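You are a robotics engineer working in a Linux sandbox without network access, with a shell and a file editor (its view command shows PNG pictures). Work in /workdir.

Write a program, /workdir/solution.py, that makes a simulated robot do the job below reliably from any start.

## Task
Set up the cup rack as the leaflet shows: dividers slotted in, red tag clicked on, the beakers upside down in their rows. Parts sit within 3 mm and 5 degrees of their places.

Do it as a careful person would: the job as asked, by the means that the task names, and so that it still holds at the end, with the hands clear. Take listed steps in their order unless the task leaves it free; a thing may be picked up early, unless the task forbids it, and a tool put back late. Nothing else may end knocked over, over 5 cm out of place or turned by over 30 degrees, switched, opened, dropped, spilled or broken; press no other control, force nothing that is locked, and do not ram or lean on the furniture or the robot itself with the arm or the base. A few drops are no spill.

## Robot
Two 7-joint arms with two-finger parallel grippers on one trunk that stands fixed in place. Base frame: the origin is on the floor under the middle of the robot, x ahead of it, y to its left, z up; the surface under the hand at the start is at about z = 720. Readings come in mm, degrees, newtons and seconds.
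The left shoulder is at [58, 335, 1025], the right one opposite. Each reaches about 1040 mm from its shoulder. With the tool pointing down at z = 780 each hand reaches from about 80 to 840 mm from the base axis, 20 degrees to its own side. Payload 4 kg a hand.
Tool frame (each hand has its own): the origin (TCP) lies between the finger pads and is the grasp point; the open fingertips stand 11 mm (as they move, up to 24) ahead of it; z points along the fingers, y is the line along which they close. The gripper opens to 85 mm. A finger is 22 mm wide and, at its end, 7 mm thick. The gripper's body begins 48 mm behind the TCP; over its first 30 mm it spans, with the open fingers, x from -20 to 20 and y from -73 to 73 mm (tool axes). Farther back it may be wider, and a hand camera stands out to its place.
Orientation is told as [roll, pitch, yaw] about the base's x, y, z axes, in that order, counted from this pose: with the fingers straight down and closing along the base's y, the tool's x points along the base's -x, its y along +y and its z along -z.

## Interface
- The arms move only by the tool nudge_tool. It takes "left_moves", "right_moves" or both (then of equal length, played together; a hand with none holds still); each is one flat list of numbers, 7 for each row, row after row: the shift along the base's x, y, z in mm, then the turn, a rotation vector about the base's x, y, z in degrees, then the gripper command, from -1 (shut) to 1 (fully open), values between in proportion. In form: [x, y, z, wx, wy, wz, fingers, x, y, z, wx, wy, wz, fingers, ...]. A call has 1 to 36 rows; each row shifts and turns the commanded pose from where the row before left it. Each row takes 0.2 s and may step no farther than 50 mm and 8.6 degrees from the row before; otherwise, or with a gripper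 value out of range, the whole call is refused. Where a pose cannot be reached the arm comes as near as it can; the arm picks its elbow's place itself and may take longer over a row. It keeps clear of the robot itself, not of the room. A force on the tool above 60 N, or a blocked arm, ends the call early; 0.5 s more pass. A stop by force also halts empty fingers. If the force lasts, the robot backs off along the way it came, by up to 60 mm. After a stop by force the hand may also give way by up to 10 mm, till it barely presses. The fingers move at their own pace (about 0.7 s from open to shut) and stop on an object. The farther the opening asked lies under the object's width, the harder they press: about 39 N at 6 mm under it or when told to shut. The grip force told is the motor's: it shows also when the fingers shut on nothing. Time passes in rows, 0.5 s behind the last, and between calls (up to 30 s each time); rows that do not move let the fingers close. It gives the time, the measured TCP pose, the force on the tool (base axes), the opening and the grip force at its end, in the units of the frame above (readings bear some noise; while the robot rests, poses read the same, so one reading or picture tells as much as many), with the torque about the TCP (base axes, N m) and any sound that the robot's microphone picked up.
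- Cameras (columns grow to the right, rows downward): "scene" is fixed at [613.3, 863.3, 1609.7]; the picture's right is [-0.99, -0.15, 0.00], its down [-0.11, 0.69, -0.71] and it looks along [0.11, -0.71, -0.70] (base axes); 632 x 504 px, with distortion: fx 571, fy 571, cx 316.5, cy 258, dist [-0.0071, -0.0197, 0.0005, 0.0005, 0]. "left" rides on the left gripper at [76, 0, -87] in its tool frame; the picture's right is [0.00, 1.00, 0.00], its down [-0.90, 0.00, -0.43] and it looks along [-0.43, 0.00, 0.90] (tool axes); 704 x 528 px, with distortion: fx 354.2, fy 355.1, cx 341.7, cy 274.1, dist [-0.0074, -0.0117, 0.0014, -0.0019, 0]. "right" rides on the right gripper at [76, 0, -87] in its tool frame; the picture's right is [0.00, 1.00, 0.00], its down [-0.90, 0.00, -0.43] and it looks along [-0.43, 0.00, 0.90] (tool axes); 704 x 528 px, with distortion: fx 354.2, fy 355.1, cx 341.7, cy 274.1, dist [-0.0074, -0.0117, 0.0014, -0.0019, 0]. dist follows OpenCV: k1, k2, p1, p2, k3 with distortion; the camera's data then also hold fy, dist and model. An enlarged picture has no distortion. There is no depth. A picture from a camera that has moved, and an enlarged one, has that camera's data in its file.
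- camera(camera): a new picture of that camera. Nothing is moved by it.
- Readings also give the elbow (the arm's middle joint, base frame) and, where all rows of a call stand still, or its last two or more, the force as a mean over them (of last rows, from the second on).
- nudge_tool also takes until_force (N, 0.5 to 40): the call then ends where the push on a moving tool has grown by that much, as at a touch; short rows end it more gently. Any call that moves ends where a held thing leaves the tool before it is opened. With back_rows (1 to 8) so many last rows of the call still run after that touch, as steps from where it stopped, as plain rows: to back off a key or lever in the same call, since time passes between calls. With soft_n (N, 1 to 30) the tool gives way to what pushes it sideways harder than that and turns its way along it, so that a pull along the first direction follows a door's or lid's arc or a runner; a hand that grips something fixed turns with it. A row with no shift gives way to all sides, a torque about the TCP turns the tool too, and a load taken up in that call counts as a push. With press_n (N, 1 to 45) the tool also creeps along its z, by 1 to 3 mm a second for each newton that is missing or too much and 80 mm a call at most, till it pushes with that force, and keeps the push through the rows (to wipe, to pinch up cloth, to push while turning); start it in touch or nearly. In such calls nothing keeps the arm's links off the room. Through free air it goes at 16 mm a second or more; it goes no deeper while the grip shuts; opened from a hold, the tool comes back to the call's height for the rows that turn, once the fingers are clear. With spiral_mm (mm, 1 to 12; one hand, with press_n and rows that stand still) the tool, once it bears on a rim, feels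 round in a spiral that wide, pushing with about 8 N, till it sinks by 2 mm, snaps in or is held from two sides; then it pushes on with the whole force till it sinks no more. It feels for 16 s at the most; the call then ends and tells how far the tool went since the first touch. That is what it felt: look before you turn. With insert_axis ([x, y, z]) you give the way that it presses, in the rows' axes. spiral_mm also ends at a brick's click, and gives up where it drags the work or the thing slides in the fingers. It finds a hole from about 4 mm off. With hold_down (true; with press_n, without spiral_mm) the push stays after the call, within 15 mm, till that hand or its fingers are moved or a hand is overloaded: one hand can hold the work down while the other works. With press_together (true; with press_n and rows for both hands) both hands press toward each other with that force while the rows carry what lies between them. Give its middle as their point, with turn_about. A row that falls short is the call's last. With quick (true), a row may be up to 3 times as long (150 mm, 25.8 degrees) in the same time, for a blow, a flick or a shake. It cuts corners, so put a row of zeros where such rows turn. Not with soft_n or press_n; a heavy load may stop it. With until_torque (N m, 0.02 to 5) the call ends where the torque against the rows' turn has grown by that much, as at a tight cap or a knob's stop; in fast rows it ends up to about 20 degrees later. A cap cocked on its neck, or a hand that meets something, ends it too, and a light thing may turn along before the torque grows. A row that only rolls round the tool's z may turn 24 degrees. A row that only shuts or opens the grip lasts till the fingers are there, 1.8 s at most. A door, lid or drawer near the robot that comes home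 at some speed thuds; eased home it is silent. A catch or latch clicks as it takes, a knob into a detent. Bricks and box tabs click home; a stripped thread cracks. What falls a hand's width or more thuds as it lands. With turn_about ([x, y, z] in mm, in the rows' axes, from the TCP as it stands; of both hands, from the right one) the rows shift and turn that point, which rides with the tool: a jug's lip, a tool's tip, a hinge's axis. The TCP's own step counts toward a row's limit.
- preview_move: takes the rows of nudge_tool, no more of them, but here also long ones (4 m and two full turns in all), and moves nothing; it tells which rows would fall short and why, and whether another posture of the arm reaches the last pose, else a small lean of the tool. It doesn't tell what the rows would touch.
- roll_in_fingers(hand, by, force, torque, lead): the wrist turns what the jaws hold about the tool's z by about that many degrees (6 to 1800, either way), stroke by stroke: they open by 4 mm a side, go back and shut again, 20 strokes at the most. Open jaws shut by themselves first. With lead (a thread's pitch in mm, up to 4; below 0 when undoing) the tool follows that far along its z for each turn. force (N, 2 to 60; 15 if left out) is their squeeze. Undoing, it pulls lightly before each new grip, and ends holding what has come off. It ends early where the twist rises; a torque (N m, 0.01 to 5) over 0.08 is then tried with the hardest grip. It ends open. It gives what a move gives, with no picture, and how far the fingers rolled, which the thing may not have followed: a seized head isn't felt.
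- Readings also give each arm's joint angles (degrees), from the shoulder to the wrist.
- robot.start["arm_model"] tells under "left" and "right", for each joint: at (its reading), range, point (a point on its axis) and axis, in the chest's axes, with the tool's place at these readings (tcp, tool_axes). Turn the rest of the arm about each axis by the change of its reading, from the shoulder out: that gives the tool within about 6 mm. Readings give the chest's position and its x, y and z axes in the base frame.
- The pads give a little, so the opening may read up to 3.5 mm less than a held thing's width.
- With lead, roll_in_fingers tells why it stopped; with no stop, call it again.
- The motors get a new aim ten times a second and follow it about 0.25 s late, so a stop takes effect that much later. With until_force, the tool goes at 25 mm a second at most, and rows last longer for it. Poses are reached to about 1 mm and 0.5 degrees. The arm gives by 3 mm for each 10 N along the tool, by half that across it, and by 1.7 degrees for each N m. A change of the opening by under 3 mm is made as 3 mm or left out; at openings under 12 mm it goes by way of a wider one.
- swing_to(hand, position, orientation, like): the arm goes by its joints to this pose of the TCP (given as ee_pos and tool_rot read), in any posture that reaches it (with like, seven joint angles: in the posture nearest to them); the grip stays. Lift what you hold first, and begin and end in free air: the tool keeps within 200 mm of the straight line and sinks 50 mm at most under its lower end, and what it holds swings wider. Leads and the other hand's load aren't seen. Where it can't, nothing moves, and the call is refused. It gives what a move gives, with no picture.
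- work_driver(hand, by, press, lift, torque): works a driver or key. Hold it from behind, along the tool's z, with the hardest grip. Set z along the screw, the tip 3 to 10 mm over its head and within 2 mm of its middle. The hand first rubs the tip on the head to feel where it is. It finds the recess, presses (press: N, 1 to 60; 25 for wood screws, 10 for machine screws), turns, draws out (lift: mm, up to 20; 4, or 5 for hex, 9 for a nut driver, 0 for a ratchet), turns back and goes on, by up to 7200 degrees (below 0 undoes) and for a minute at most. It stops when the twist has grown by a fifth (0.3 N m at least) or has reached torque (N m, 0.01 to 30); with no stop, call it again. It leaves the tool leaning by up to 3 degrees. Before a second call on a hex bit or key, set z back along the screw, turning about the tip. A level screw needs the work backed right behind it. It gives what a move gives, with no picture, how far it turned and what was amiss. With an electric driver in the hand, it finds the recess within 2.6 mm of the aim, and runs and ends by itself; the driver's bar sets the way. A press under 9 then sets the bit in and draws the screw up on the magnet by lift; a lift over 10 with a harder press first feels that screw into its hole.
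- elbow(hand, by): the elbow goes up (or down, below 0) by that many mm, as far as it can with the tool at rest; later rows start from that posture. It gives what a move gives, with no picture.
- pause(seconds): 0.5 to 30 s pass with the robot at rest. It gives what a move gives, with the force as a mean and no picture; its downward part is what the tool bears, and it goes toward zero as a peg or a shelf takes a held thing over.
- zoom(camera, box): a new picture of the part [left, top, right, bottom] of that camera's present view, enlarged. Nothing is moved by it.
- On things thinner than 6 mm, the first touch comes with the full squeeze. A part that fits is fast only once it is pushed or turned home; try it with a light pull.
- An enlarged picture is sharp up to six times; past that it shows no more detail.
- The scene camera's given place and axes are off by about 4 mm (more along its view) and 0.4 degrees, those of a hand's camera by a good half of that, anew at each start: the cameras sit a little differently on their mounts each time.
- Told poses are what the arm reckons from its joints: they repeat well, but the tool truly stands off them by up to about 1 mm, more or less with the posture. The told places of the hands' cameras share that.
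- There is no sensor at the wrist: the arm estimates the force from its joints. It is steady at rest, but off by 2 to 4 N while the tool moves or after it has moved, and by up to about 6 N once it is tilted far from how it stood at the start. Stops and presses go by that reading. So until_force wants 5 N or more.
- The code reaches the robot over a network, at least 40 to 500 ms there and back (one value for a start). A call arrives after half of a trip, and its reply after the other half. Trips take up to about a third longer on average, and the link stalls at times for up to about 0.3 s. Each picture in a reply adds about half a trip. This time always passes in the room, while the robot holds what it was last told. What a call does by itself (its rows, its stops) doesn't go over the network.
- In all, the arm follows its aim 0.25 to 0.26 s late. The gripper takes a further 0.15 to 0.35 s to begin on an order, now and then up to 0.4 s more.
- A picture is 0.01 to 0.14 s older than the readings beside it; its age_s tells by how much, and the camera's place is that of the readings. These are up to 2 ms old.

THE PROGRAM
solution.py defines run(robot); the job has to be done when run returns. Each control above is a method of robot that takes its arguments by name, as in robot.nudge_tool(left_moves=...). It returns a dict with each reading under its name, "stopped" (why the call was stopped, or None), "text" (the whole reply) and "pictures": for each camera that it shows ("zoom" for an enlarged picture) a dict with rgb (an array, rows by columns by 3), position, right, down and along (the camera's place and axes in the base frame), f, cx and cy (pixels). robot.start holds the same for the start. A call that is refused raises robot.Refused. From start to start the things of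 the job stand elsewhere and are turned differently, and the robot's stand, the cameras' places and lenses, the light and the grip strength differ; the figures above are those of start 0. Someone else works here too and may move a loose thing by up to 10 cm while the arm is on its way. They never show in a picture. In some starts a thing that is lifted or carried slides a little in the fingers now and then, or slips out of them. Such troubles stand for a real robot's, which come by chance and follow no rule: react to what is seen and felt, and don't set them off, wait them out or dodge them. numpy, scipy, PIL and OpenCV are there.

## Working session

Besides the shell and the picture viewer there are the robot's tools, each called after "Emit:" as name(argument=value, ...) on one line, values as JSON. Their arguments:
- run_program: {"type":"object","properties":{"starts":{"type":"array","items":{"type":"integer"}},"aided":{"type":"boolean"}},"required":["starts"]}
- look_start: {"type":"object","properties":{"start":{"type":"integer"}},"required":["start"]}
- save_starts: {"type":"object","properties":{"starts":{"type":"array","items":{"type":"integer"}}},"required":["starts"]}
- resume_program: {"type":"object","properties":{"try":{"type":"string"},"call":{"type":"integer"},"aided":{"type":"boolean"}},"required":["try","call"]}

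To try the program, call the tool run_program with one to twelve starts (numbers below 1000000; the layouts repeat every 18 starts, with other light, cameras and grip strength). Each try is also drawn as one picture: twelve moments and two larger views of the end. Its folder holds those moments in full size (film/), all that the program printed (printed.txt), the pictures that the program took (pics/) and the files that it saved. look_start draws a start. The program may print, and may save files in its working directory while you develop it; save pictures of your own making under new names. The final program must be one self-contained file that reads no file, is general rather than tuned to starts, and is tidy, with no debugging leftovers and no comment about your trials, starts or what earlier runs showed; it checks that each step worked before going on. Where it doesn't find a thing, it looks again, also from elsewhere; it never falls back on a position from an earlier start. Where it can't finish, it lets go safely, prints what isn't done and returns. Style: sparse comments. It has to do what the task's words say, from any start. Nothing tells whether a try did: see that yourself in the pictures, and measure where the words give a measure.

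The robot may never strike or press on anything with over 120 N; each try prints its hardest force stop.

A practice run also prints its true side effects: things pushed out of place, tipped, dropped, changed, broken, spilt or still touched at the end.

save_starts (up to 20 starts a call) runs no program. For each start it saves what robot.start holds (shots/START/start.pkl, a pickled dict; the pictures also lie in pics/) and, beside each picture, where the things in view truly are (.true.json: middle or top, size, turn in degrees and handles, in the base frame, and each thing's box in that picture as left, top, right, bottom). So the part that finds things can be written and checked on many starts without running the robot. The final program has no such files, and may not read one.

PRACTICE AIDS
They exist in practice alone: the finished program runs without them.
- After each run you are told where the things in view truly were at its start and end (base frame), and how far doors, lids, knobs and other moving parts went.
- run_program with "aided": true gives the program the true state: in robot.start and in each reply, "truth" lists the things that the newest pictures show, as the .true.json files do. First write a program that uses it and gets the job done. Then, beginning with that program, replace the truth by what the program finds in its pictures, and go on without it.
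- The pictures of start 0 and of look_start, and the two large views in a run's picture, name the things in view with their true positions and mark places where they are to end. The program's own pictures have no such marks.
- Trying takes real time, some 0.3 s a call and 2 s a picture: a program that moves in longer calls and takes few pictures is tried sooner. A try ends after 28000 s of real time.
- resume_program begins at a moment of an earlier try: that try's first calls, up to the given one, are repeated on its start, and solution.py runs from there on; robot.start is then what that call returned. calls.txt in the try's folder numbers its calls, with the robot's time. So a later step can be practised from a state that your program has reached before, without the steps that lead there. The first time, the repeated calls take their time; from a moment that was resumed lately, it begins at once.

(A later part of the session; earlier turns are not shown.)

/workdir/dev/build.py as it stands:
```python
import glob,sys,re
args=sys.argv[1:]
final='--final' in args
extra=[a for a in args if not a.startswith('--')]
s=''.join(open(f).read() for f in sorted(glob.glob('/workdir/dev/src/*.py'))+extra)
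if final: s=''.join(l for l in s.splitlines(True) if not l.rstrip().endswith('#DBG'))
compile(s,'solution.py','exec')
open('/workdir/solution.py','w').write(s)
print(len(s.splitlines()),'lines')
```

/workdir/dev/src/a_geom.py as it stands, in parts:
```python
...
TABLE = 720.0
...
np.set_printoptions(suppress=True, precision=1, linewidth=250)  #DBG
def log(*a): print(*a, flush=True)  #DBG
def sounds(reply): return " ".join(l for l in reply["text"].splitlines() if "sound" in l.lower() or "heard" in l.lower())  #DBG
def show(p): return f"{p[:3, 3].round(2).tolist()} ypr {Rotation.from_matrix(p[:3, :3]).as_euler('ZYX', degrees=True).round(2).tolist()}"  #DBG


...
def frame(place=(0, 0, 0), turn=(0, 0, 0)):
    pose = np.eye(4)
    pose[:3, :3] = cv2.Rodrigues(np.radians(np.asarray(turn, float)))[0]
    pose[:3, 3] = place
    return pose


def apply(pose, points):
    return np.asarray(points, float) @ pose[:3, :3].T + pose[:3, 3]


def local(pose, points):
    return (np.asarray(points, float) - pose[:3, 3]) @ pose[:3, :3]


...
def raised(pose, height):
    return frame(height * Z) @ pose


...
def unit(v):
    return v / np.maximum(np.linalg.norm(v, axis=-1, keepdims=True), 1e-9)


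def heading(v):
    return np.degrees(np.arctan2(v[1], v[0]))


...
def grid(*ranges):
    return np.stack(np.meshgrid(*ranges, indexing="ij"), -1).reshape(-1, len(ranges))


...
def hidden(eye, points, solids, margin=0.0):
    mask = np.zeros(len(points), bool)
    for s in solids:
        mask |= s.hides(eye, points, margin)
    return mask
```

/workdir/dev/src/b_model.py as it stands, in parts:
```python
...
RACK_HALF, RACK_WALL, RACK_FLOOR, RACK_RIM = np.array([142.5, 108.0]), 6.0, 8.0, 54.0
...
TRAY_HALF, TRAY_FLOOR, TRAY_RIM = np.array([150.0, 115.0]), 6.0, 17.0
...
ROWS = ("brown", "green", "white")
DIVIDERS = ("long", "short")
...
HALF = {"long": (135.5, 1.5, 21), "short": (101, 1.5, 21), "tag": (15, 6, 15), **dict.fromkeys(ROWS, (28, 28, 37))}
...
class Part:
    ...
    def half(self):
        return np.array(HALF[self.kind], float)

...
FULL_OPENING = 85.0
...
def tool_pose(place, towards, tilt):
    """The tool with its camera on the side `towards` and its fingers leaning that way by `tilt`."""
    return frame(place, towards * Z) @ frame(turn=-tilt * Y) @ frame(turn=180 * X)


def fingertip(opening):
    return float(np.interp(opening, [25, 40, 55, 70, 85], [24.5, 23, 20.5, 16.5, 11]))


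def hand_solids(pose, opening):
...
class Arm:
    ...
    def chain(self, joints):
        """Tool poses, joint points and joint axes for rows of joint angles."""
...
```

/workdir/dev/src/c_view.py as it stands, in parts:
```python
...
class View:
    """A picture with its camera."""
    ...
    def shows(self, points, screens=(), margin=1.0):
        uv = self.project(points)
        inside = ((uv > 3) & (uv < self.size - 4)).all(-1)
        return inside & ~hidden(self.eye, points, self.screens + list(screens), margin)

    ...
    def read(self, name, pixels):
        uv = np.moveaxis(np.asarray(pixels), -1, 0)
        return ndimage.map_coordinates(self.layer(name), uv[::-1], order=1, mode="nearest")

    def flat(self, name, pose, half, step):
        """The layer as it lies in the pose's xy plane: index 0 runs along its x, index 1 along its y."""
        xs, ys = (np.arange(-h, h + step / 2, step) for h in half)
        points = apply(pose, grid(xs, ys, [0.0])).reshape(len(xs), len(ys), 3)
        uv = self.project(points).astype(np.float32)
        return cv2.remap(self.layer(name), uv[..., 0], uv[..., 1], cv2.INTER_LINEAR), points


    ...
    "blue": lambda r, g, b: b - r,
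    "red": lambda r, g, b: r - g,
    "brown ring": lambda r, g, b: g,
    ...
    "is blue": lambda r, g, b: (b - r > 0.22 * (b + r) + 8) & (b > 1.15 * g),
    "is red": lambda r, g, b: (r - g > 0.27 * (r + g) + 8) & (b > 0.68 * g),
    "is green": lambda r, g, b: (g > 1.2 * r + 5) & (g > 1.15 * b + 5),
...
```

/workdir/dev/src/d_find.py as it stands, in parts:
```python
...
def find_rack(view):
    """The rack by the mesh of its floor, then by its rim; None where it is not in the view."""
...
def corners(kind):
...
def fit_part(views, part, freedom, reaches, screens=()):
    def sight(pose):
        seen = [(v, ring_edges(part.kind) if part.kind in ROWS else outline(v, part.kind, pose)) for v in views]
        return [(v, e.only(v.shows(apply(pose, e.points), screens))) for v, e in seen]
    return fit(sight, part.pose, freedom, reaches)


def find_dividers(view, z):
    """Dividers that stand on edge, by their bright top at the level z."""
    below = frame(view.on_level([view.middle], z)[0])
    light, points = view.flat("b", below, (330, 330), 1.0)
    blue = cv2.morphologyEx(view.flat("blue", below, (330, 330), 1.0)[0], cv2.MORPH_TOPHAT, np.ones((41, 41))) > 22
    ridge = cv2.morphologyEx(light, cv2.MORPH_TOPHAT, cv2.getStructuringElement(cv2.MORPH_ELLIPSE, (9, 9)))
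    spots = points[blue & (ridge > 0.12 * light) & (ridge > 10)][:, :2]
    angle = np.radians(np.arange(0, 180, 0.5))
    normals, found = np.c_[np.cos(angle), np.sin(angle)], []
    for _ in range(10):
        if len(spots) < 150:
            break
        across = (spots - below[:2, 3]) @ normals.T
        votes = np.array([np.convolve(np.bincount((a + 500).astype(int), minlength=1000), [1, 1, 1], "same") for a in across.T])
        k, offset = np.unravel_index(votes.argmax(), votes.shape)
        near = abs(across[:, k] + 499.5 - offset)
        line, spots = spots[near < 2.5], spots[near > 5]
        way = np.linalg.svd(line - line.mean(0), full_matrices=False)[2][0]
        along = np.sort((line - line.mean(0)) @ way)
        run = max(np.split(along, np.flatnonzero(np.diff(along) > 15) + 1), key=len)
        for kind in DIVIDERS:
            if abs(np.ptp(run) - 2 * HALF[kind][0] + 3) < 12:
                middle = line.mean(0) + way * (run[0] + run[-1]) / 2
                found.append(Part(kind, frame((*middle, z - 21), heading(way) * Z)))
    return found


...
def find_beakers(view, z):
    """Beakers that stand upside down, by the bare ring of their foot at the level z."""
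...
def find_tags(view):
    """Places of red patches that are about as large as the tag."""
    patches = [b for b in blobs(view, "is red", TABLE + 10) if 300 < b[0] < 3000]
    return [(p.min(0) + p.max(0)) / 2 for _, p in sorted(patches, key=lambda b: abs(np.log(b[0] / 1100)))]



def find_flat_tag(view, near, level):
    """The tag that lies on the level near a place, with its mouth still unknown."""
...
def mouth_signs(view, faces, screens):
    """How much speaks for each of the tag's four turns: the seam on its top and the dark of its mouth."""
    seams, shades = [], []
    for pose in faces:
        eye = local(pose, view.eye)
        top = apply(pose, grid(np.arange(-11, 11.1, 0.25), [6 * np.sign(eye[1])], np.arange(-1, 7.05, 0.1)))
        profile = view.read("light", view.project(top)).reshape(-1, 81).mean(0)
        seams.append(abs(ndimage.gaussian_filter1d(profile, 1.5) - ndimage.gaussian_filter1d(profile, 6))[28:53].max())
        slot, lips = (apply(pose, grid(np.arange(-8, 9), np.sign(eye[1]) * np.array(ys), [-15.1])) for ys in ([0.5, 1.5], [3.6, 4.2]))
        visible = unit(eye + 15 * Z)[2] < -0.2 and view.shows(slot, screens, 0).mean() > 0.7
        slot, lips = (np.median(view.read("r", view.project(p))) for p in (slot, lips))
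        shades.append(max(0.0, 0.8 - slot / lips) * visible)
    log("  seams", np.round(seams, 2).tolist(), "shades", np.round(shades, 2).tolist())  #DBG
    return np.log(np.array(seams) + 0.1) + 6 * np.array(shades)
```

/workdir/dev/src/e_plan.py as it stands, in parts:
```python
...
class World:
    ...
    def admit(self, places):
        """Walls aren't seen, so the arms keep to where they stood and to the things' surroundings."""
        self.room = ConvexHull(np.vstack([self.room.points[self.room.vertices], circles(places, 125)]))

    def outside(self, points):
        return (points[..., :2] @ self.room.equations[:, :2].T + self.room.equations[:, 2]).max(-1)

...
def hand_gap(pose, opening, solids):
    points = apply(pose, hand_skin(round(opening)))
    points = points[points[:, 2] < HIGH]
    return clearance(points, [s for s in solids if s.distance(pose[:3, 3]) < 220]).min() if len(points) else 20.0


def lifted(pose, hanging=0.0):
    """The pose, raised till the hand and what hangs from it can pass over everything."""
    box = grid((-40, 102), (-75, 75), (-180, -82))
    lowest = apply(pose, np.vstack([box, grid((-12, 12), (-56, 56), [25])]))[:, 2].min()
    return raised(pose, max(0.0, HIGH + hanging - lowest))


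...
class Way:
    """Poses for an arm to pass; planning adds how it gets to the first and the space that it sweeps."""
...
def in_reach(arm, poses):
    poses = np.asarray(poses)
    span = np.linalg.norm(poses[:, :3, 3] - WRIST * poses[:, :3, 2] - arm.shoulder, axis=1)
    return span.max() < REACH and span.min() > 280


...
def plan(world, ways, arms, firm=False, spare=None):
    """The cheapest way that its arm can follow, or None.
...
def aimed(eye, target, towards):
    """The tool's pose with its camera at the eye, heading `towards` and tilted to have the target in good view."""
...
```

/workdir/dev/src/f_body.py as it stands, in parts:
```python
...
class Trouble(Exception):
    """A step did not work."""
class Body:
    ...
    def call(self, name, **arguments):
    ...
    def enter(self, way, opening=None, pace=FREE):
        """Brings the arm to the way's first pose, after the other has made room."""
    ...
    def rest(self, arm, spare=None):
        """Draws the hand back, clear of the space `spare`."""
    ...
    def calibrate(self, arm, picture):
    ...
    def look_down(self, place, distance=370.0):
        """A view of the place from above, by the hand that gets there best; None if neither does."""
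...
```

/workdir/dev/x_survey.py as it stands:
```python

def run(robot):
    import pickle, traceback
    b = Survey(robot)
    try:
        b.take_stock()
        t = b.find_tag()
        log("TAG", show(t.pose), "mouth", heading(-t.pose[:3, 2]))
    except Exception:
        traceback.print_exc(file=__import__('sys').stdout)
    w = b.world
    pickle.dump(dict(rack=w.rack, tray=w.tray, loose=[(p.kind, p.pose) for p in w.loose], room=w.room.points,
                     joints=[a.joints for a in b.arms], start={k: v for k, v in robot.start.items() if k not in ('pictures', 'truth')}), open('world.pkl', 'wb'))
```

View /workdir/dev/a.png

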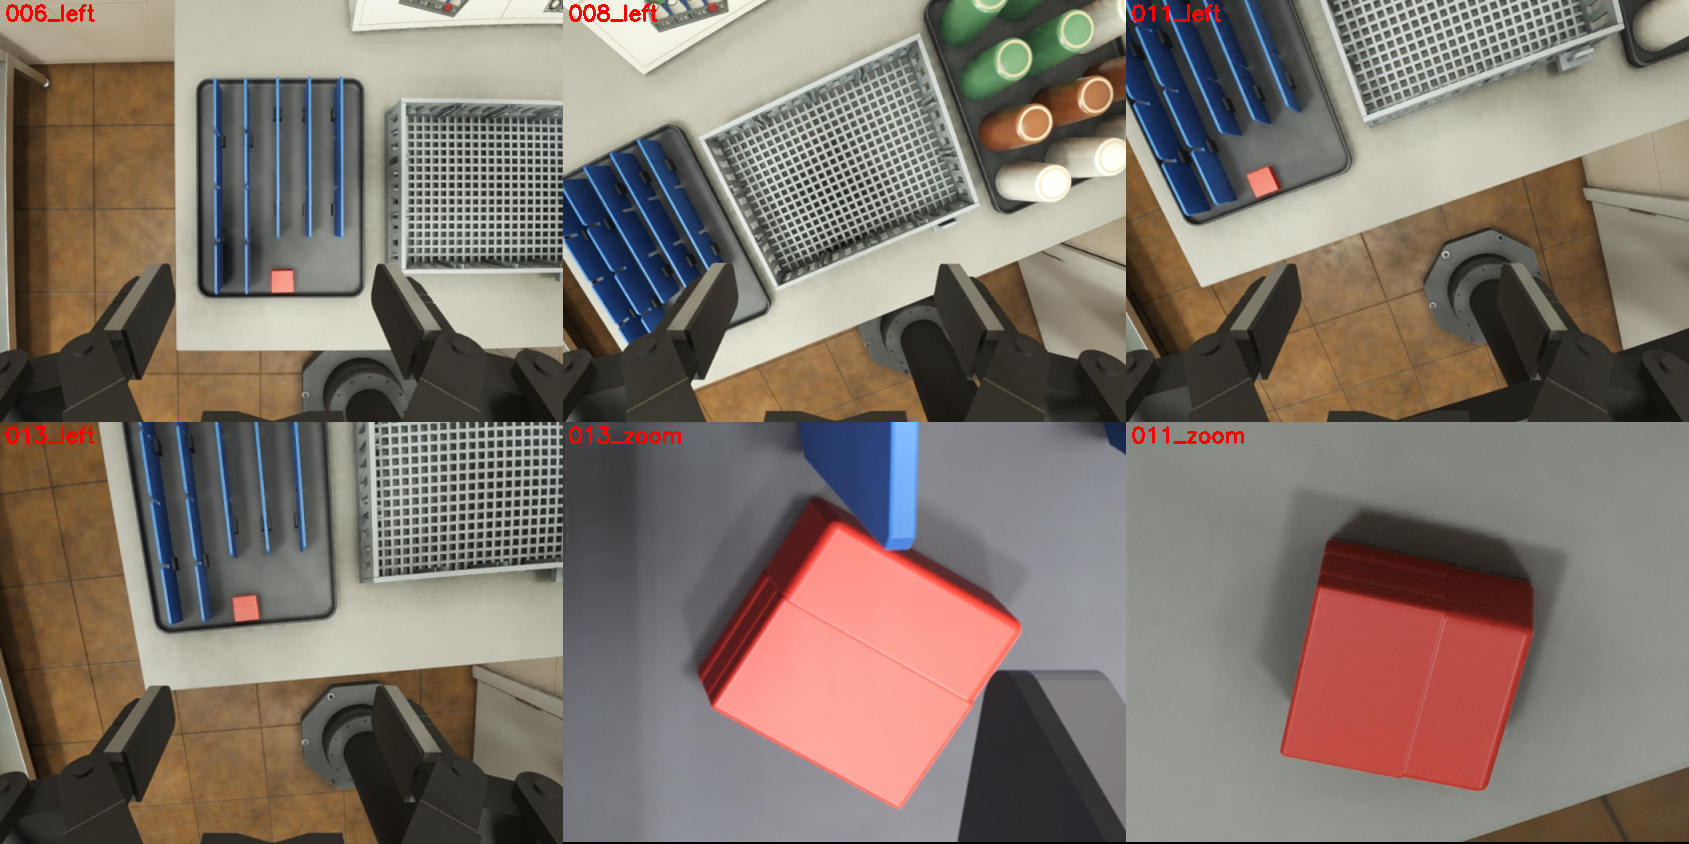

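```bash
cd /workdir; python3 - <<'E'
p='/workdir/dev/src/c_view.py'; s=open(p).read()
s=s.replace('"red": lambda r, g, b: r - g,','"red": lambda r, g, b: 200 * (r - g) / (r + g + 30),')
s=s.replace('(r - g > 0.27 * (r + g) + 8) & (b > 0.68 * g)','(r - g > 0.13 * (r + g) + 12) & (g - b < 0.21 * (r - b))')
open(p,'w').write(s)
p='/workdir/dev/src/a_geom.py'; s=open(p).read()
s=s.replace("def log(*a): print(*a, flush=True)  #DBG","def log(*a): print(*a, flush=True, file=open('log.txt', 'a'))  #DBG")
open(p,'w').write(s)
p='/workdir/dev/src/d_find.py'; s=open(p).read()
s=s.replace('''            if abs(np.ptp(run) - 2 * HALF[kind][0] + 3) < 12:
                middle = line.mean(0) + way * (run[0] + run[-1]) / 2
                found.append(Part(kind, frame((*middle, z - 21), heading(way) * Z)))
''','''            part = Part(kind, frame((*line.mean(0) + way * (run[0] + run[-1]) / 2, z - 21), heading(way) * Z))
            beyond = apply(part.pose, grid((-part.half[0] - 12, part.half[0] + 12), [0], [21]))
            if abs(np.ptp(run) - 2 * part.half[0] + 3) < 12 and view.shows(beyond).all():
                found.append(part)
''')
s=s.replace('''    log("  seams", np.round(seams, 2).tolist(), "shades", np.round(shades, 2).tolist())  #DBG''','''    log("  seams", np.array(seams), "shades", np.array(shades))  #DBG''')
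open(p,'w').write(s)
E
cat > dev/src/g_survey.py <<'E'


# ---------------------------------------------------------------- taking stock

DIVIDER_TOP, BEAKER_TOP = TABLE + TRAY_FLOOR + 42, TABLE + TRAY_FLOOR + 74


def densest(view, layer, z):
    """The places within reach where a colour is densest, the best first."""
    image, points = view.flat(layer, frame((500, 0, z)), (500, 1100), 4)
    density = ndimage.gaussian_filter(image * (np.linalg.norm(points[..., :2], axis=-1) < 1050), 18)
    peaks = (density == ndimage.maximum_filter(density, 50)) & (density > 0.04)
    return list(points[peaks][np.argsort(-density[peaks])][:2])


class Survey(Body):
    """Finds the things and keeps the world up to date."""

    def __init__(self, robot):
        super().__init__(robot)
        self.stores, self.tag_places = {}, []

    def loose(self, kinds):
        return [p for p in self.world.loose if p.kind in kinds]

    def missing(self, kinds):
        return sum(s.kind in kinds and not s.filled for s in self.world.seats) - len(self.loose(kinds))

    def in_rack(self, place):
        return self.world.rack is not None and (abs(local(self.world.rack, place)[:2]) < RACK_HALF).all()

    def scene(self):
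        return View(self.call("camera", camera="scene")["pictures"]["scene"])

    def overviews(self):
        """Wide views, each from somewhere else."""
        yield self.scene()
        for arm in self.arms:
            self.rest(arm)
        yield self.scene()
        for arm, angle in itertools.product(self.arms, (0, -45, 45)):
            place = arm.shoulder + apply(frame(turn=angle * Z), (430, 0, 60))
            way = self.plan([Way(arm, [tool_pose(place, angle, 45)])])
            if way and way.cost < 6:
                self.enter(way, FULL_OPENING)
                yield self.view(arm)

    def note(self, place, kinds):
        """Looks at a place and takes over what it shows of these kinds."""
        world, view = self.world, self.look_down(place)
        if view is None:
            return
        self.tag_places = find_tags(view) + self.tag_places
        found = find_beakers(view, BEAKER_TOP) if kinds == ROWS else find_dividers(view, DIVIDER_TOP)
        found = [p for p in found if not self.in_rack(p.place)]
        for old in self.loose(kinds):
            top = apply(old.pose, grid((-old.half[0] - 15, old.half[0] + 15), (-30, 30), [old.half[2]]))
            if view.shows(top).all() or any(np.linalg.norm(old.place - new.place) < 20 for new in found):
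                world.loose.remove(old)
        world.loose += found
        if found:
            world.admit(np.vstack([apply(p.pose, grid((-1, 1), [0], [0]) * max(0, p.half[0] - 40)) for p in found]))
        log("noted", [(p.kind, *p.place.round().astype(int).tolist()) for p in found])  #DBG

    def find_store(self, kinds, layer, z):
        """Finds the beakers or the dividers by their colour and then one by one."""
        for overview in self.overviews():
            self.tag_places += find_tags(overview)
            for place in densest(overview, layer, z):
                self.world.admit([place * [0.9, 0.9, 1]])
                self.note(place, kinds)
                if self.loose(kinds):
                    self.stores[kinds] = np.array([*np.mean([p.place for p in self.loose(kinds)], axis=0)[:2], z])
                    return self.restock(kinds, self.missing(kinds) > 0)
        raise Trouble(f"the {'beakers' if kinds == ROWS else 'dividers'} were not found")

    def restock(self, kinds, anew=True):
        """Looks over their tray, and round it while some are missing."""
        for shift in ((0, 0), (-90, 0), (0, 120), (90, 0), (0, -90)):
            place = self.stores[kinds] + [*shift, 0]
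            if (anew or self.missing(kinds) > 0) and self.world.outside(place) < 0:
                self.note(place, kinds)
                anew = False

    def locate_rack(self, near):
        for shift in ((0, 0), (-80, 0), (0, 120), (0, -120), (80, 0)):
            view = self.look_down(near + [*shift, 0])
            pose = view and find_rack(view)
            log("rack", pose is not None and show(pose))  #DBG
            if pose is not None:
                self.tag_places = find_tags(view) + self.tag_places
                self.world.rack = pose
                return self.world.admit(apply(pose, grid((-100, 100), (-100, 80), [0])))
        raise Trouble("the rack was not found")

    def take_stock(self):
        for arm in self.arms:
            self.calibrate(arm, self.robot.start["pictures"][arm.side])
        self.find_store(ROWS, "is green", BEAKER_TOP - 30)
        self.find_store(DIVIDERS, "is blue", DIVIDER_TOP - 10)
        self.locate_rack((self.stores[ROWS] + self.stores[DIVIDERS]) / 2)
        self.place_tray()

    def place_tray(self):
        """The dividers' tray lies centred under the long ones and the middle one of the five."""
        dividers, long = self.loose(DIVIDERS), self.loose(["long"])
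        if long:
            across = np.median([local(long[0].pose, p.place)[1] for p in dividers])
            self.world.tray = frame((*apply(long[0].pose, across * Y)[:2], TABLE), heading(long[0].pose[:3, 0]) * Z)

    def ground(self, place):
        tray = self.world.tray
        return TABLE + TRAY_FLOOR * (tray is not None and (abs(local(tray, place)[:2]) < TRAY_HALF).all())

    def close_look(self, place, worth=lambda eye: 0):
        """An enlarged, slanting view of the tag's place, from the side that is worth most."""
        ways, solids, around = [], self.world.solids(), place + grid((-24, 0, 24), (-24, 0, 24), [0])
        for arm, azimuth, slant in itertools.product(self.arms, range(0, 360, 30), (15, 30)):
            eye = place - 230 * tool_pose(place, azimuth, slant)[:3, 2]
            cost = 6 * hidden(eye, around, solids).mean() - 4 * worth(eye)
            for turn in (-45, 0, 45):
                pose = aimed(eye, place, heading(place - arm.shoulder) + turn)
                ways.append(Way(arm, [pose], cost + abs(turn) / 45 + 6 * hidden(eye, around, hand_solids(pose, FULL_OPENING)[5:]).mean()))
        way = self.plan(ways)
        if way is None:
            raise Trouble("the tag's place can't be looked at")
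        self.enter(way, FULL_OPENING)
        return self.view(way.arm, place + grid((-30, 30), (-30, 30), [0]))

    def study_tag(self, place):
        """The tag at this place, turned so that its mouth is known; None if it isn't there."""
        level = self.ground(place)
        place = np.array([*place[:2], level + 6])
        view = self.close_look(place)
        tag = find_flat_tag(view, place, level)
        if tag is None:
            return None
        eyes, signs = [], np.zeros(4)
        while True:
            faces = [tag.pose @ frame(turn=90 * k * Y) for k in range(4)]
            signs += mouth_signs(view, faces, self.world.solids())
            eyes.append(view.eye)
            if np.diff(np.sort(signs))[-1] > 1.3 or len(eyes) == 4:
                return Part("tag", faces[signs.argmax()])
            view = self.close_look(tag.place, lambda eye: np.linalg.norm(eye - eyes, axis=1).min() / 150)
            tag.pose, share = fit_part([view], tag, (3, 0.05, 3, 0, 3, 0), (5, 3, 1.5, 1))
            if share < 0.5:
                return None

    def tag_sightings(self):
        """Places where something like the tag was seen, and then where it is seen anew."""
        yield from self.tag_places[:1]
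        spots = apply(self.world.rack, [(-100, -150, 0), (-280, -80, 0), (0, 120, 0), (220, -130, 0)])
        for view in itertools.chain((self.look_down(spot) for spot in spots if self.world.outside(spot) < 0), self.overviews()):
            yield from find_tags(view)[:2] if view else []

    def find_tag(self):
        world = self.world
        world.loose = [p for p in world.loose if p.kind != "tag"]
        self.tag_places = [p for p in self.tag_places if world.outside(p) < 30]
        for place in self.tag_sightings():
            if world.outside(place) < 30:
                tag = self.study_tag(place)
                if tag:
                    log("tag", show(tag.pose), "mouth", heading(-tag.pose[:3, 2]))  #DBG
                    world.admit([tag.place])
                    world.loose.append(tag)
                    self.tag_places = [tag.place]
                    return tag
        raise Trouble("the tag was not found")
E
cat > dev/src/h_grasp.py <<'E'


# ---------------------------------------------------------------- grips

@dataclass
class Grip:
    """Openings with which a kind of part is approached, held and squeezed."""
    open: float
    held: float
    shut: float


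GRIPS = {**dict.fromkeys(DIVIDERS, Grip(20, 3, 0)), **dict.fromkeys(ROWS, Grip(58, 47, 38)), "tag": Grip(39, 30, 20)}


def pinch(tip, towards, tilt, kind):
    """The tool's pose with the middle of its fingertips at `tip` when it holds a part of this kind."""
    return tool_pose(tip, towards, tilt) @ frame(-fingertip(GRIPS[kind].held) * Z)


def holds(kind, any_way=False):
    """Poses of the tool in a part's frame, each with its cost."""
    if kind in ROWS:
        for towards, tilt in itertools.product(range(0, 360, 15), (12, 22, 32)):
            yield tilt / 30, pinch(16 * Z, towards, tilt, kind)
    elif kind in DIVIDERS:
        offsets = (0, 34.5, 69) if kind == "long" else (0,)
        for end, tilt, offset, depth in itertools.product((1, -1), (15, 25, 35, 45, 53), offsets, (14, 9)):
            yield tilt / 25 + offset ** 2 / 2000 + (14 - depth) / 5, pinch((-end * offset, 0, 21 - depth), 90 - 90 * end, tilt, kind)
    elif any_way:
        for towards, tilt, rise in itertools.product(range(0, 360, 90), (0, 15, 30), (1.5, 5)):
            tip = apply(frame(turn=towards * Z), (tilt / 5, 0, rise - 6 + 11 * np.sin(np.radians(tilt))))
            yield tilt / 20 + rise / 3, frame(turn=-90 * X) @ pinch(tip, towards, tilt, kind)
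    else:
        for side, tilt in itertools.product((1, -1), (28, 35, 42, 50)):
            tip = (0, 11 * np.cos(np.radians(tilt)) - 7, 11 * np.sin(np.radians(tilt)) - 4.5)
            yield abs(tilt - 42) / 10, frame(turn=-90 * X) @ pinch(tip, 90 * side, side * tilt, kind)


def alike(kind):
    """Turns after which a part looks the same."""
    return [frame(turn=angle * Z) for angle in range(0, 360, 15 if kind in ROWS else 180)]


def tightness(pose, opening, solids):
    gap = hand_gap(pose, opening, solids)
    return np.inf if gap < 1.2 else 4 / gap


def transfers(world, arms, part, goals, any_way=False):
    """Ways to bring the part to one of the goals: above it, at it, lifted, above the goal, at the goal."""
    grip, solids, known = GRIPS[part.kind], world.solids(part), {}

    def cost_at(arm, pose):
        key = pose.round(2).tobytes()
        if key not in known:
            known[key] = tightness(pose, grip.open, solids)
        swerve = abs((heading(pose[:3, 0]) - heading(pose[:3, 3] - arm.shoulder) + 180) % 360 - 180)
        return known[key] + (swerve / 60 if part.kind in ROWS else 0)

    def usable(arm, pose):
        facing = part.kind not in ROWS or unit(pose[:2, 0]) @ unit(pose[:2, 3] - arm.shoulder[:2]) > 0.6
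        return facing and in_reach(arm, [pose, raised(pose, 50)]) and cost_at(arm, pose) < np.inf

    ways = []
    for arm, (cost, hold) in itertools.product(arms, holds(part.kind, any_way)):
        grasp = part.pose @ hold
        if not usable(arm, grasp):
            continue
        for extra, goal in goals:
            place = goal @ hold
            if usable(arm, place):
                hanging = CARRY[part.kind] + TABLE
                up, over = (raised(p @ hold, hanging - apply(p, corners(part.kind))[:, 2].min()) for p in (part.pose, goal))
                total = cost + extra + cost_at(arm, grasp) + cost_at(arm, place)
                ways.append(Way(arm, [lifted(raised(grasp, 40)), grasp, up, over, place], total, (part, goal)))
    return ways


CARRY = {**dict.fromkeys(DIVIDERS, 66.0), **dict.fromkeys(ROWS, 66.0), "tag": 70.0}
E
python3 dev/build.py dev/x_survey.py
```

```text
1263 lines
```

Emit:
run_program(starts=[2,4,8,9,10,11,12,14,17], aided=true)

```text
start 2: the program ran to its end; ended at 20 s after 12 calls; force stops 0; side effects: none; picture: runs/011_start2/film.png
truly, at the start (base frame, mm): cup rack middle [717.0, -16.0, 747.0], turned -90.0 degrees; long divider middle [715.0, 361.0, 747.0], turned -175.0 degrees; long divider middle [718.0, 323.0, 747.0], turned -175.0 degrees; short divider middle [757.0, 286.0, 747.0], turned -175.0 degrees; short divider middle [761.0, 247.0, 747.0], turned -175.0 degrees; short divider middle [764.0, 207.0, 747.0], turned -175.0 degrees; espresso beaker middle [617.0, -306.0, 763.0], turned 0.0 degrees; espresso beaker middle [617.0, -232.0, 763.0], turned 0.0 degrees; espresso beaker middle [763.0, -380.0, 763.0], turned 0.0 degrees; espresso beaker middle [617.0, -380.0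, 763.0], turned 0.0 degrees; espresso beaker middle [836.0, -306.0, 763.0], turned 0.0 degrees; espresso beaker middle [836.0, -232.0, 763.0], turned 0.0 degrees; espresso beaker middle [763.0, -306.0, 763.0], turned 0.0 degrees; espresso beaker middle [763.0, -232.0, 763.0], turned 0.0 degrees; espresso beaker middle [690.0, -306.0, 763.0], turned 0.0 degrees; espresso beaker middle [690.0, -232.0, 763.0], turned 0.0 degrees
truly, at the end (base frame, mm): cup rack middle [717.0, -16.0, 747.0], turned -90.0 degrees; long divider middle [715.0, 361.0, 747.0], turned -175.0 degrees; long divider middle [718.0, 323.0, 747.0], turned -175.0 degrees; short divider middle [757.0, 286.0, 747.0], turned -175.0 degrees; short divider middle [761.0, 247.0, 747.0], turned -175.0 degrees; short divider middle [764.0, 207.0, 747.0], turned -175.0 degrees; espresso beaker middle [617.0, -306.0, 763.0], turned 0.0 degrees; espresso beaker middle [617.0, -232.0, 763.0], turned 0.0 degrees; espresso beaker middle [763.0, -380.0, 763.0], turned 0.0 degrees; espresso beaker middle [617.0, -380.0, 763.0], turned 0.0 degrees; espresso beaker middle [836.0, -306.0, 763.0], turned 0.0 degrees; espresso beaker middle [836.0, -232.0, 763.0], turned 0.0 degrees; espresso beaker middle [763.0, -306.0, 763.0], turned 0.0 degrees; espresso beaker middle [763.0, -232.0, 763.0], turned 0.0 degrees; espresso beaker middle [690.0, -306.0, 763.0], turned 0.0 degrees; espresso beaker middle [690.0, -232.0, 763.0], turned 0.0 degrees

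start 4: the program ran to its end; ended at 18 s after 10 calls; force stops 0; side effects: none; picture: runs/011_start4/film.png
truly, at the start (base frame, mm): 
truly, at the end (base frame, mm):

start 8: the program ran to its end; ended at 18 s after 10 calls; force stops 0; side effects: none; picture: runs/011_start8/film.png
truly, at the start (base frame, mm): cup rack middle [717.0, -16.0, 747.0], turned -90.0 degrees; long divider middle [727.0, 356.0, 747.0], turned 180.0 degrees; long divider middle [727.0, 318.0, 747.0], turned 180.0 degrees; short divider middle [763.0, 278.0, 747.0], turned 180.0 degrees; short divider middle [763.0, 238.0, 747.0], turned 180.0 degrees; short divider middle [763.0, 198.0, 747.0], turned 180.0 degrees; espresso beaker middle [617.0, -306.0, 763.0], turned 0.0 degrees; espresso beaker middle [617.0, -232.0, 763.0], turned 0.0 degrees; espresso beaker middle [763.0, -380.0, 763.0], turned 0.0 degrees; espresso beaker middle [617.0, -380.0, 763.0], turned 0.0 degrees; espresso beaker middle [836.0, -306.0, 763.0], turned 0.0 degrees; espresso beaker middle [836.0, -232.0, 763.0], turned 0.0 degrees; espresso beaker middle [763.0, -306.0, 763.0], turned 0.0 degrees; espresso beaker middle [763.0, -232.0, 763.0], turned 0.0 degrees; espresso beaker middle [690.0, -306.0, 763.0], turned 0.0 degrees; espresso beaker middle [690.0, -232.0, 763.0], turned 0.0 degrees
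truly, at the end (base frame, mm): cup rack middle [717.0, -16.0, 747.0], turned -90.0 degrees; long divider middle [727.0, 356.0, 747.0], turned 180.0 degrees; long divider middle [727.0, 318.0, 747.0], turned 180.0 degrees; short divider middle [763.0, 278.0, 747.0], turned 180.0 degrees; short divider middle [763.0, 238.0, 747.0], turned 180.0 degrees; short divider middle [763.0, 198.0, 747.0], turned 180.0 degrees; espresso beaker middle [617.0, -306.0, 763.0], turned 0.0 degrees; espresso beaker middle [617.0, -232.0, 763.0], turned 0.0 degrees; espresso beaker middle [763.0, -380.0, 763.0], turned 0.0 degrees; espresso beaker middle [617.0, -380.0, 763.0], turned 0.0 degrees; espresso beaker middle [836.0, -306.0, 763.0], turned 0.0 degrees; espresso beaker middle [836.0, -232.0, 763.0], turned 0.0 degrees; espresso beaker middle [763.0, -306.0, 763.0], turned 0.0 degrees; espresso beaker middle [763.0, -232.0, 763.0], turned 0.0 degrees; espresso beaker middle [690.0, -306.0, 763.0], turned 0.0 degrees; espresso beaker middle [690.0, -232.0, 763.0], turned 0.0 degrees

start 9: the program ran to its end; ended at 19 s after 12 calls; force stops 0; side effects: none; picture: runs/011_start9/film.png
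truly, at the start (base frame, mm): cup rack middle [682.0, -116.0, 747.0], turned -90.0 degrees; long divider middle [723.0, 253.0, 747.0], turned -178.0 degrees; long divider middle [725.0, 215.0, 747.0], turned -178.0 degrees; short divider middle [762.0, 176.0, 747.0], turned -178.0 degrees; short divider middle [764.0, 136.0, 747.0], turned -178.0 degrees; short divider middle [765.0, 96.0, 747.0], turned -178.0 degrees; espresso beaker middle [617.0, -406.0, 763.0], turned 0.0 degrees; espresso beaker middle [617.0, -332.0, 763.0], turned 0.0 degrees; espresso beaker middle [763.0, -480.0, 763.0], turned 0.0 degrees; espresso beaker middle [617.0, -480.0, 763.0], turned 0.0 degrees; espresso beaker middle [836.0, -406.0, 763.0], turned 0.0 degrees; espresso beaker middle [836.0, -332.0, 763.0], turned 0.0 degrees; espresso beaker middle [763.0, -406.0, 763.0], turned 0.0 degrees; espresso beaker middle [763.0, -332.0, 763.0], turned 0.0 degrees; espresso beaker middle [690.0, -406.0, 763.0], turned 0.0 degrees; espresso beaker middle [690.0, -332.0, 763.0], turned 0.0 degrees
truly, at the end (base frame, mm): cup rack middle [682.0, -116.0, 747.0], turned -90.0 degrees; long divider middle [723.0, 253.0, 747.0], turned -178.0 degrees; long divider middle [725.0, 215.0, 747.0], turned -178.0 degrees; short divider middle [762.0, 176.0, 747.0], turned -178.0 degrees; short divider middle [764.0, 136.0, 747.0], turned -178.0 degrees; short divider middle [765.0, 96.0, 747.0], turned -178.0 degrees; espresso beaker middle [617.0, -406.0, 763.0], turned 0.0 degrees; espresso beaker middle [617.0, -332.0, 763.0], turned 0.0 degrees; espresso beaker middle [763.0, -480.0, 763.0], turned 0.0 degrees; espresso beaker middle [617.0, -480.0, 763.0], turned 0.0 degrees; espresso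 beaker middle [836.0, -406.0, 763.0], turned 0.0 degrees; espresso beaker middle [836.0, -332.0, 763.0], turned 0.0 degrees; espresso beaker middle [763.0, -406.0, 763.0], turned 0.0 degrees; espresso beaker middle [763.0, -332.0, 763.0], turned 0.0 degrees; espresso beaker middle [690.0, -406.0, 763.0], turned 0.0 degrees; espresso beaker middle [690.0, -332.0, 763.0], turned 0.0 degrees

start 10: the program ran to its end; ended at 19 s after 10 calls; force stops 0; side effects: none; picture: runs/011_start10/film.png
truly, at the start (base frame, mm): cup rack middle [717.0, -116.0, 747.0], turned -90.0 degrees; long divider middle [731.0, 269.0, 747.0], turned 179.0 degrees; long divider middle [731.0, 231.0, 747.0], turned 179.0 degrees; short divider middle [766.0, 190.0, 747.0], turned 179.0 degrees; short divider middle [766.0, 150.0, 747.0], turned 179.0 degrees; short divider middle [765.0, 110.0, 747.0], turned 179.0 degrees; espresso beaker middle [617.0, -406.0, 763.0], turned 0.0 degrees; espresso beaker middle [617.0, -332.0, 763.0], turned 0.0 degrees; espresso beaker middle [763.0, -480.0, 763.0], turned 0.0 degrees; espresso beaker middle [617.0, -480.0, 763.0], turned 0.0 degrees; espresso beaker middle [836.0, -406.0, 763.0], turned 0.0 degrees; espresso beaker middle [836.0, -332.0, 763.0], turned 0.0 degrees; espresso beaker middle [763.0, -406.0, 763.0], turned 0.0 degrees; espresso beaker middle [763.0, -332.0, 763.0], turned 0.0 degrees; espresso beaker middle [690.0, -406.0, 763.0], turned 0.0 degrees; espresso beaker middle [690.0, -332.0, 763.0], turned 0.0 degrees
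truly, at the end (base frame, mm): cup rack middle [717.0, -116.0, 747.0], turned -90.0 degrees; long divider middle [731.0, 269.0, 747.0], turned 179.0 degrees; long divider middle [731.0, 231.0, 747.0], turned 179.0 degrees; short divider middle [766.0, 190.0, 747.0], turned 179.0 degrees; short divider middle [766.0, 150.0, 747.0], turned 179.0 degrees; short divider middle [765.0, 110.0, 747.0], turned 179.0 degrees; espresso beaker middle [617.0, -406.0, 763.0], turned 0.0 degrees; espresso beaker middle [617.0, -332.0, 763.0], turned 0.0 degrees; espresso beaker middle [763.0, -480.0, 763.0], turned 0.0 degrees; espresso beaker middle [617.0, -480.0, 763.0], turned 0.0 degrees; espresso beaker middle [836.0, -406.0, 763.0], turned 0.0 degrees; espresso beaker middle [836.0, -332.0, 763.0], turned 0.0 degrees; espresso beaker middle [763.0, -406.0, 763.0], turned 0.0 degrees; espresso beaker middle [763.0, -332.0, 763.0], turned 0.0 degrees; espresso beaker middle [690.0, -406.0, 763.0], turned 0.0 degrees; espresso beaker middle [690.0, -332.0, 763.0], turned 0.0 degrees

start 11: the program ran to its end; ended at 15 s after 10 calls; force stops 0; side effects: none; picture: runs/011_start11/film.png
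truly, at the start (base frame, mm): cup rack middle [717.0, -116.0, 747.0], turned -90.0 degrees; long divider middle [727.0, 256.0, 747.0], turned 180.0 degrees; long divider middle [727.0, 218.0, 747.0], turned 180.0 degrees; short divider middle [763.0, 178.0, 747.0], turned 180.0 degrees; short divider middle [763.0, 138.0, 747.0], turned 180.0 degrees; short divider middle [763.0, 98.0, 747.0], turned 180.0 degrees; espresso beaker middle [617.0, -406.0, 763.0], turned 0.0 degrees; espresso beaker middle [617.0, -332.0, 763.0], turned 0.0 degrees; espresso beaker middle [763.0, -480.0, 763.0], turned 0.0 degrees; espresso beaker middle [617.0, -480.0, 763.0], turned 0.0 degrees; espresso beaker middle [836.0, -406.0, 763.0], turned 0.0 degrees; espresso beaker middle [836.0, -332.0, 763.0], turned 0.0 degrees; espresso beaker middle [763.0, -406.0, 763.0], turned 0.0 degrees; espresso beaker middle [763.0, -332.0, 763.0], turned 0.0 degrees; espresso beaker middle [690.0, -406.0, 763.0], turned 0.0 degrees; espresso beaker middle [690.0, -332.0, 763.0], turned 0.0 degrees
truly, at the end (base frame, mm): cup rack middle [717.0, -116.0, 747.0], turned -90.0 degrees; long divider middle [727.0, 256.0, 747.0], turned 180.0 degrees; long divider middle [727.0, 218.0, 747.0], turned 180.0 degrees; short divider middle [763.0, 178.0, 747.0], turned 180.0 degrees; short divider middle [763.0, 138.0, 747.0], turned 180.0 degrees; short divider middle [763.0, 98.0, 747.0], turned 180.0 degrees; espresso beaker middle [617.0, -406.0, 763.0], turned 0.0 degrees; espresso beaker middle [617.0, -332.0, 763.0], turned 0.0 degrees; espresso beaker middle [763.0, -480.0, 763.0], turned 0.0 degrees; espresso beaker middle [617.0, -480.0, 763.0], turned 0.0 degrees; espresso beaker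 middle [836.0, -406.0, 763.0], turned 0.0 degrees; espresso beaker middle [836.0, -332.0, 763.0], turned 0.0 degrees; espresso beaker middle [763.0, -406.0, 763.0], turned 0.0 degrees; espresso beaker middle [763.0, -332.0, 763.0], turned 0.0 degrees; espresso beaker middle [690.0, -406.0, 763.0], turned 0.0 degrees; espresso beaker middle [690.0, -332.0, 763.0], turned 0.0 degrees

start 12: the program ran to its end; ended at 23 s after 10 calls; force stops 0; side effects: none; picture: runs/011_start12/film.png
truly, at the start (base frame, mm): 
truly, at the end (base frame, mm):

start 14: the program ran to its end; ended at 21 s after 12 calls; force stops 0; side effects: none; picture: runs/011_start14/film.png
truly, at the start (base frame, mm): cup rack middle [713.0, -55.0, 747.0], turned -91.0 degrees; long divider middle [727.0, 306.0, 747.0], turned 180.0 degrees; long divider middle [727.0, 268.0, 747.0], turned 180.0 degrees; short divider middle [763.0, 228.0, 747.0], turned 180.0 degrees; short divider middle [763.0, 188.0, 747.0], turned 180.0 degrees; short divider middle [763.0, 148.0, 747.0], turned 180.0 degrees; espresso beaker middle [617.0, -356.0, 763.0], turned 0.0 degrees; espresso beaker middle [617.0, -282.0, 763.0], turned 0.0 degrees; espresso beaker middle [763.0, -430.0, 763.0], turned 0.0 degrees; espresso beaker middle [617.0, -430.0, 763.0], turned 0.0 degrees; espresso beaker middle [836.0, -356.0, 763.0], turned 0.0 degrees; espresso beaker middle [836.0, -282.0, 763.0], turned 0.0 degrees; espresso beaker middle [763.0, -356.0, 763.0], turned 0.0 degrees; espresso beaker middle [763.0, -282.0, 763.0], turned 0.0 degrees; espresso beaker middle [690.0, -356.0, 763.0], turned 0.0 degrees; espresso beaker middle [690.0, -282.0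, 763.0], turned 0.0 degrees
truly, at the end (base frame, mm): cup rack middle [713.0, -55.0, 747.0], turned -91.0 degrees; long divider middle [727.0, 306.0, 747.0], turned 180.0 degrees; long divider middle [727.0, 268.0, 747.0], turned 180.0 degrees; short divider middle [763.0, 228.0, 747.0], turned 180.0 degrees; short divider middle [763.0, 188.0, 747.0], turned 180.0 degrees; short divider middle [763.0, 148.0, 747.0], turned 180.0 degrees; espresso beaker middle [617.0, -356.0, 763.0], turned 0.0 degrees; espresso beaker middle [617.0, -282.0, 763.0], turned 0.0 degrees; espresso beaker middle [763.0, -430.0, 763.0], turned 0.0 degrees; espresso beaker middle [617.0, -430.0, 763.0], turned 0.0 degrees; espresso beaker middle [836.0, -356.0, 763.0], turned 0.0 degrees; espresso beaker middle [836.0, -282.0, 763.0], turned 0.0 degrees; espresso beaker middle [763.0, -356.0, 763.0], turned 0.0 degrees; espresso beaker middle [763.0, -282.0, 763.0], turned 0.0 degrees; espresso beaker middle [690.0, -356.0, 763.0], turned 0.0 degrees; espresso beaker middle [690.0, -282.0, 763.0], turned 0.0 degrees

start 17: the program ran to its end; ended at 50 s after 36 calls; force stops 0; side effects: none; picture: runs/011_start17/film.png
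truly, at the start (base frame, mm): cup rack middle [717.0, -116.0, 747.0], turned -90.0 degrees; long divider middle [744.0, 254.0, 747.0], turned 168.0 degrees; long divider middle [736.0, 217.0, 747.0], turned 168.0 degrees; short divider middle [763.0, 171.0, 747.0], turned 168.0 degrees; short divider middle [755.0, 131.0, 747.0], turned 168.0 degrees; short divider middle [746.0, 92.0, 747.0], turned 168.0 degrees; espresso beaker middle [617.0, -406.0, 763.0], turned 0.0 degrees; espresso beaker middle [617.0, -332.0, 763.0], turned 0.0 degrees; espresso beaker middle [763.0, -480.0, 763.0], turned 0.0 degrees; espresso beaker middle [617.0, -480.0, 763.0], turned 0.0 degrees; espresso beaker middle [836.0, -406.0, 763.0], turned 0.0 degrees; espresso beaker middle [836.0, -332.0, 763.0], turned 0.0 degrees; espresso beaker middle [763.0, -406.0, 763.0], turned 0.0 degrees; espresso beaker middle [763.0, -332.0, 763.0], turned 0.0 degrees; espresso beaker middle [690.0, -406.0, 763.0], turned 0.0 degrees; espresso beaker middle [690.0, -332.0, 763.0], turned 0.0 degrees
truly, at the end (base frame, mm): cup rack middle [717.0, -116.0, 747.0], turned -90.0 degrees; long divider middle [744.0, 254.0, 747.0], turned 168.0 degrees; long divider middle [736.0, 217.0, 747.0], turned 168.0 degrees; short divider middle [763.0, 171.0, 747.0], turned 168.0 degrees; short divider middle [755.0, 131.0, 747.0], turned 168.0 degrees; short divider middle [746.0, 92.0, 747.0], turned 168.0 degrees; espresso beaker middle [617.0, -406.0, 763.0], turned 0.0 degrees; espresso beaker middle [617.0, -332.0, 763.0], turned 0.0 degrees; espresso beaker middle [763.0, -480.0, 763.0], turned 0.0 degrees; espresso beaker middle [617.0, -480.0, 763.0], turned 0.0 degrees; espresso beaker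 middle [836.0, -406.0, 763.0], turned 0.0 degrees; espresso beaker middle [836.0, -332.0, 763.0], turned 0.0 degrees; espresso beaker middle [763.0, -406.0, 763.0], turned 0.0 degrees; espresso beaker middle [763.0, -332.0, 763.0], turned 0.0 degrees; espresso beaker middle [690.0, -406.0, 763.0], turned 0.0 degrees; espresso beaker middle [690.0, -332.0, 763.0], turned 0.0 degrees
```

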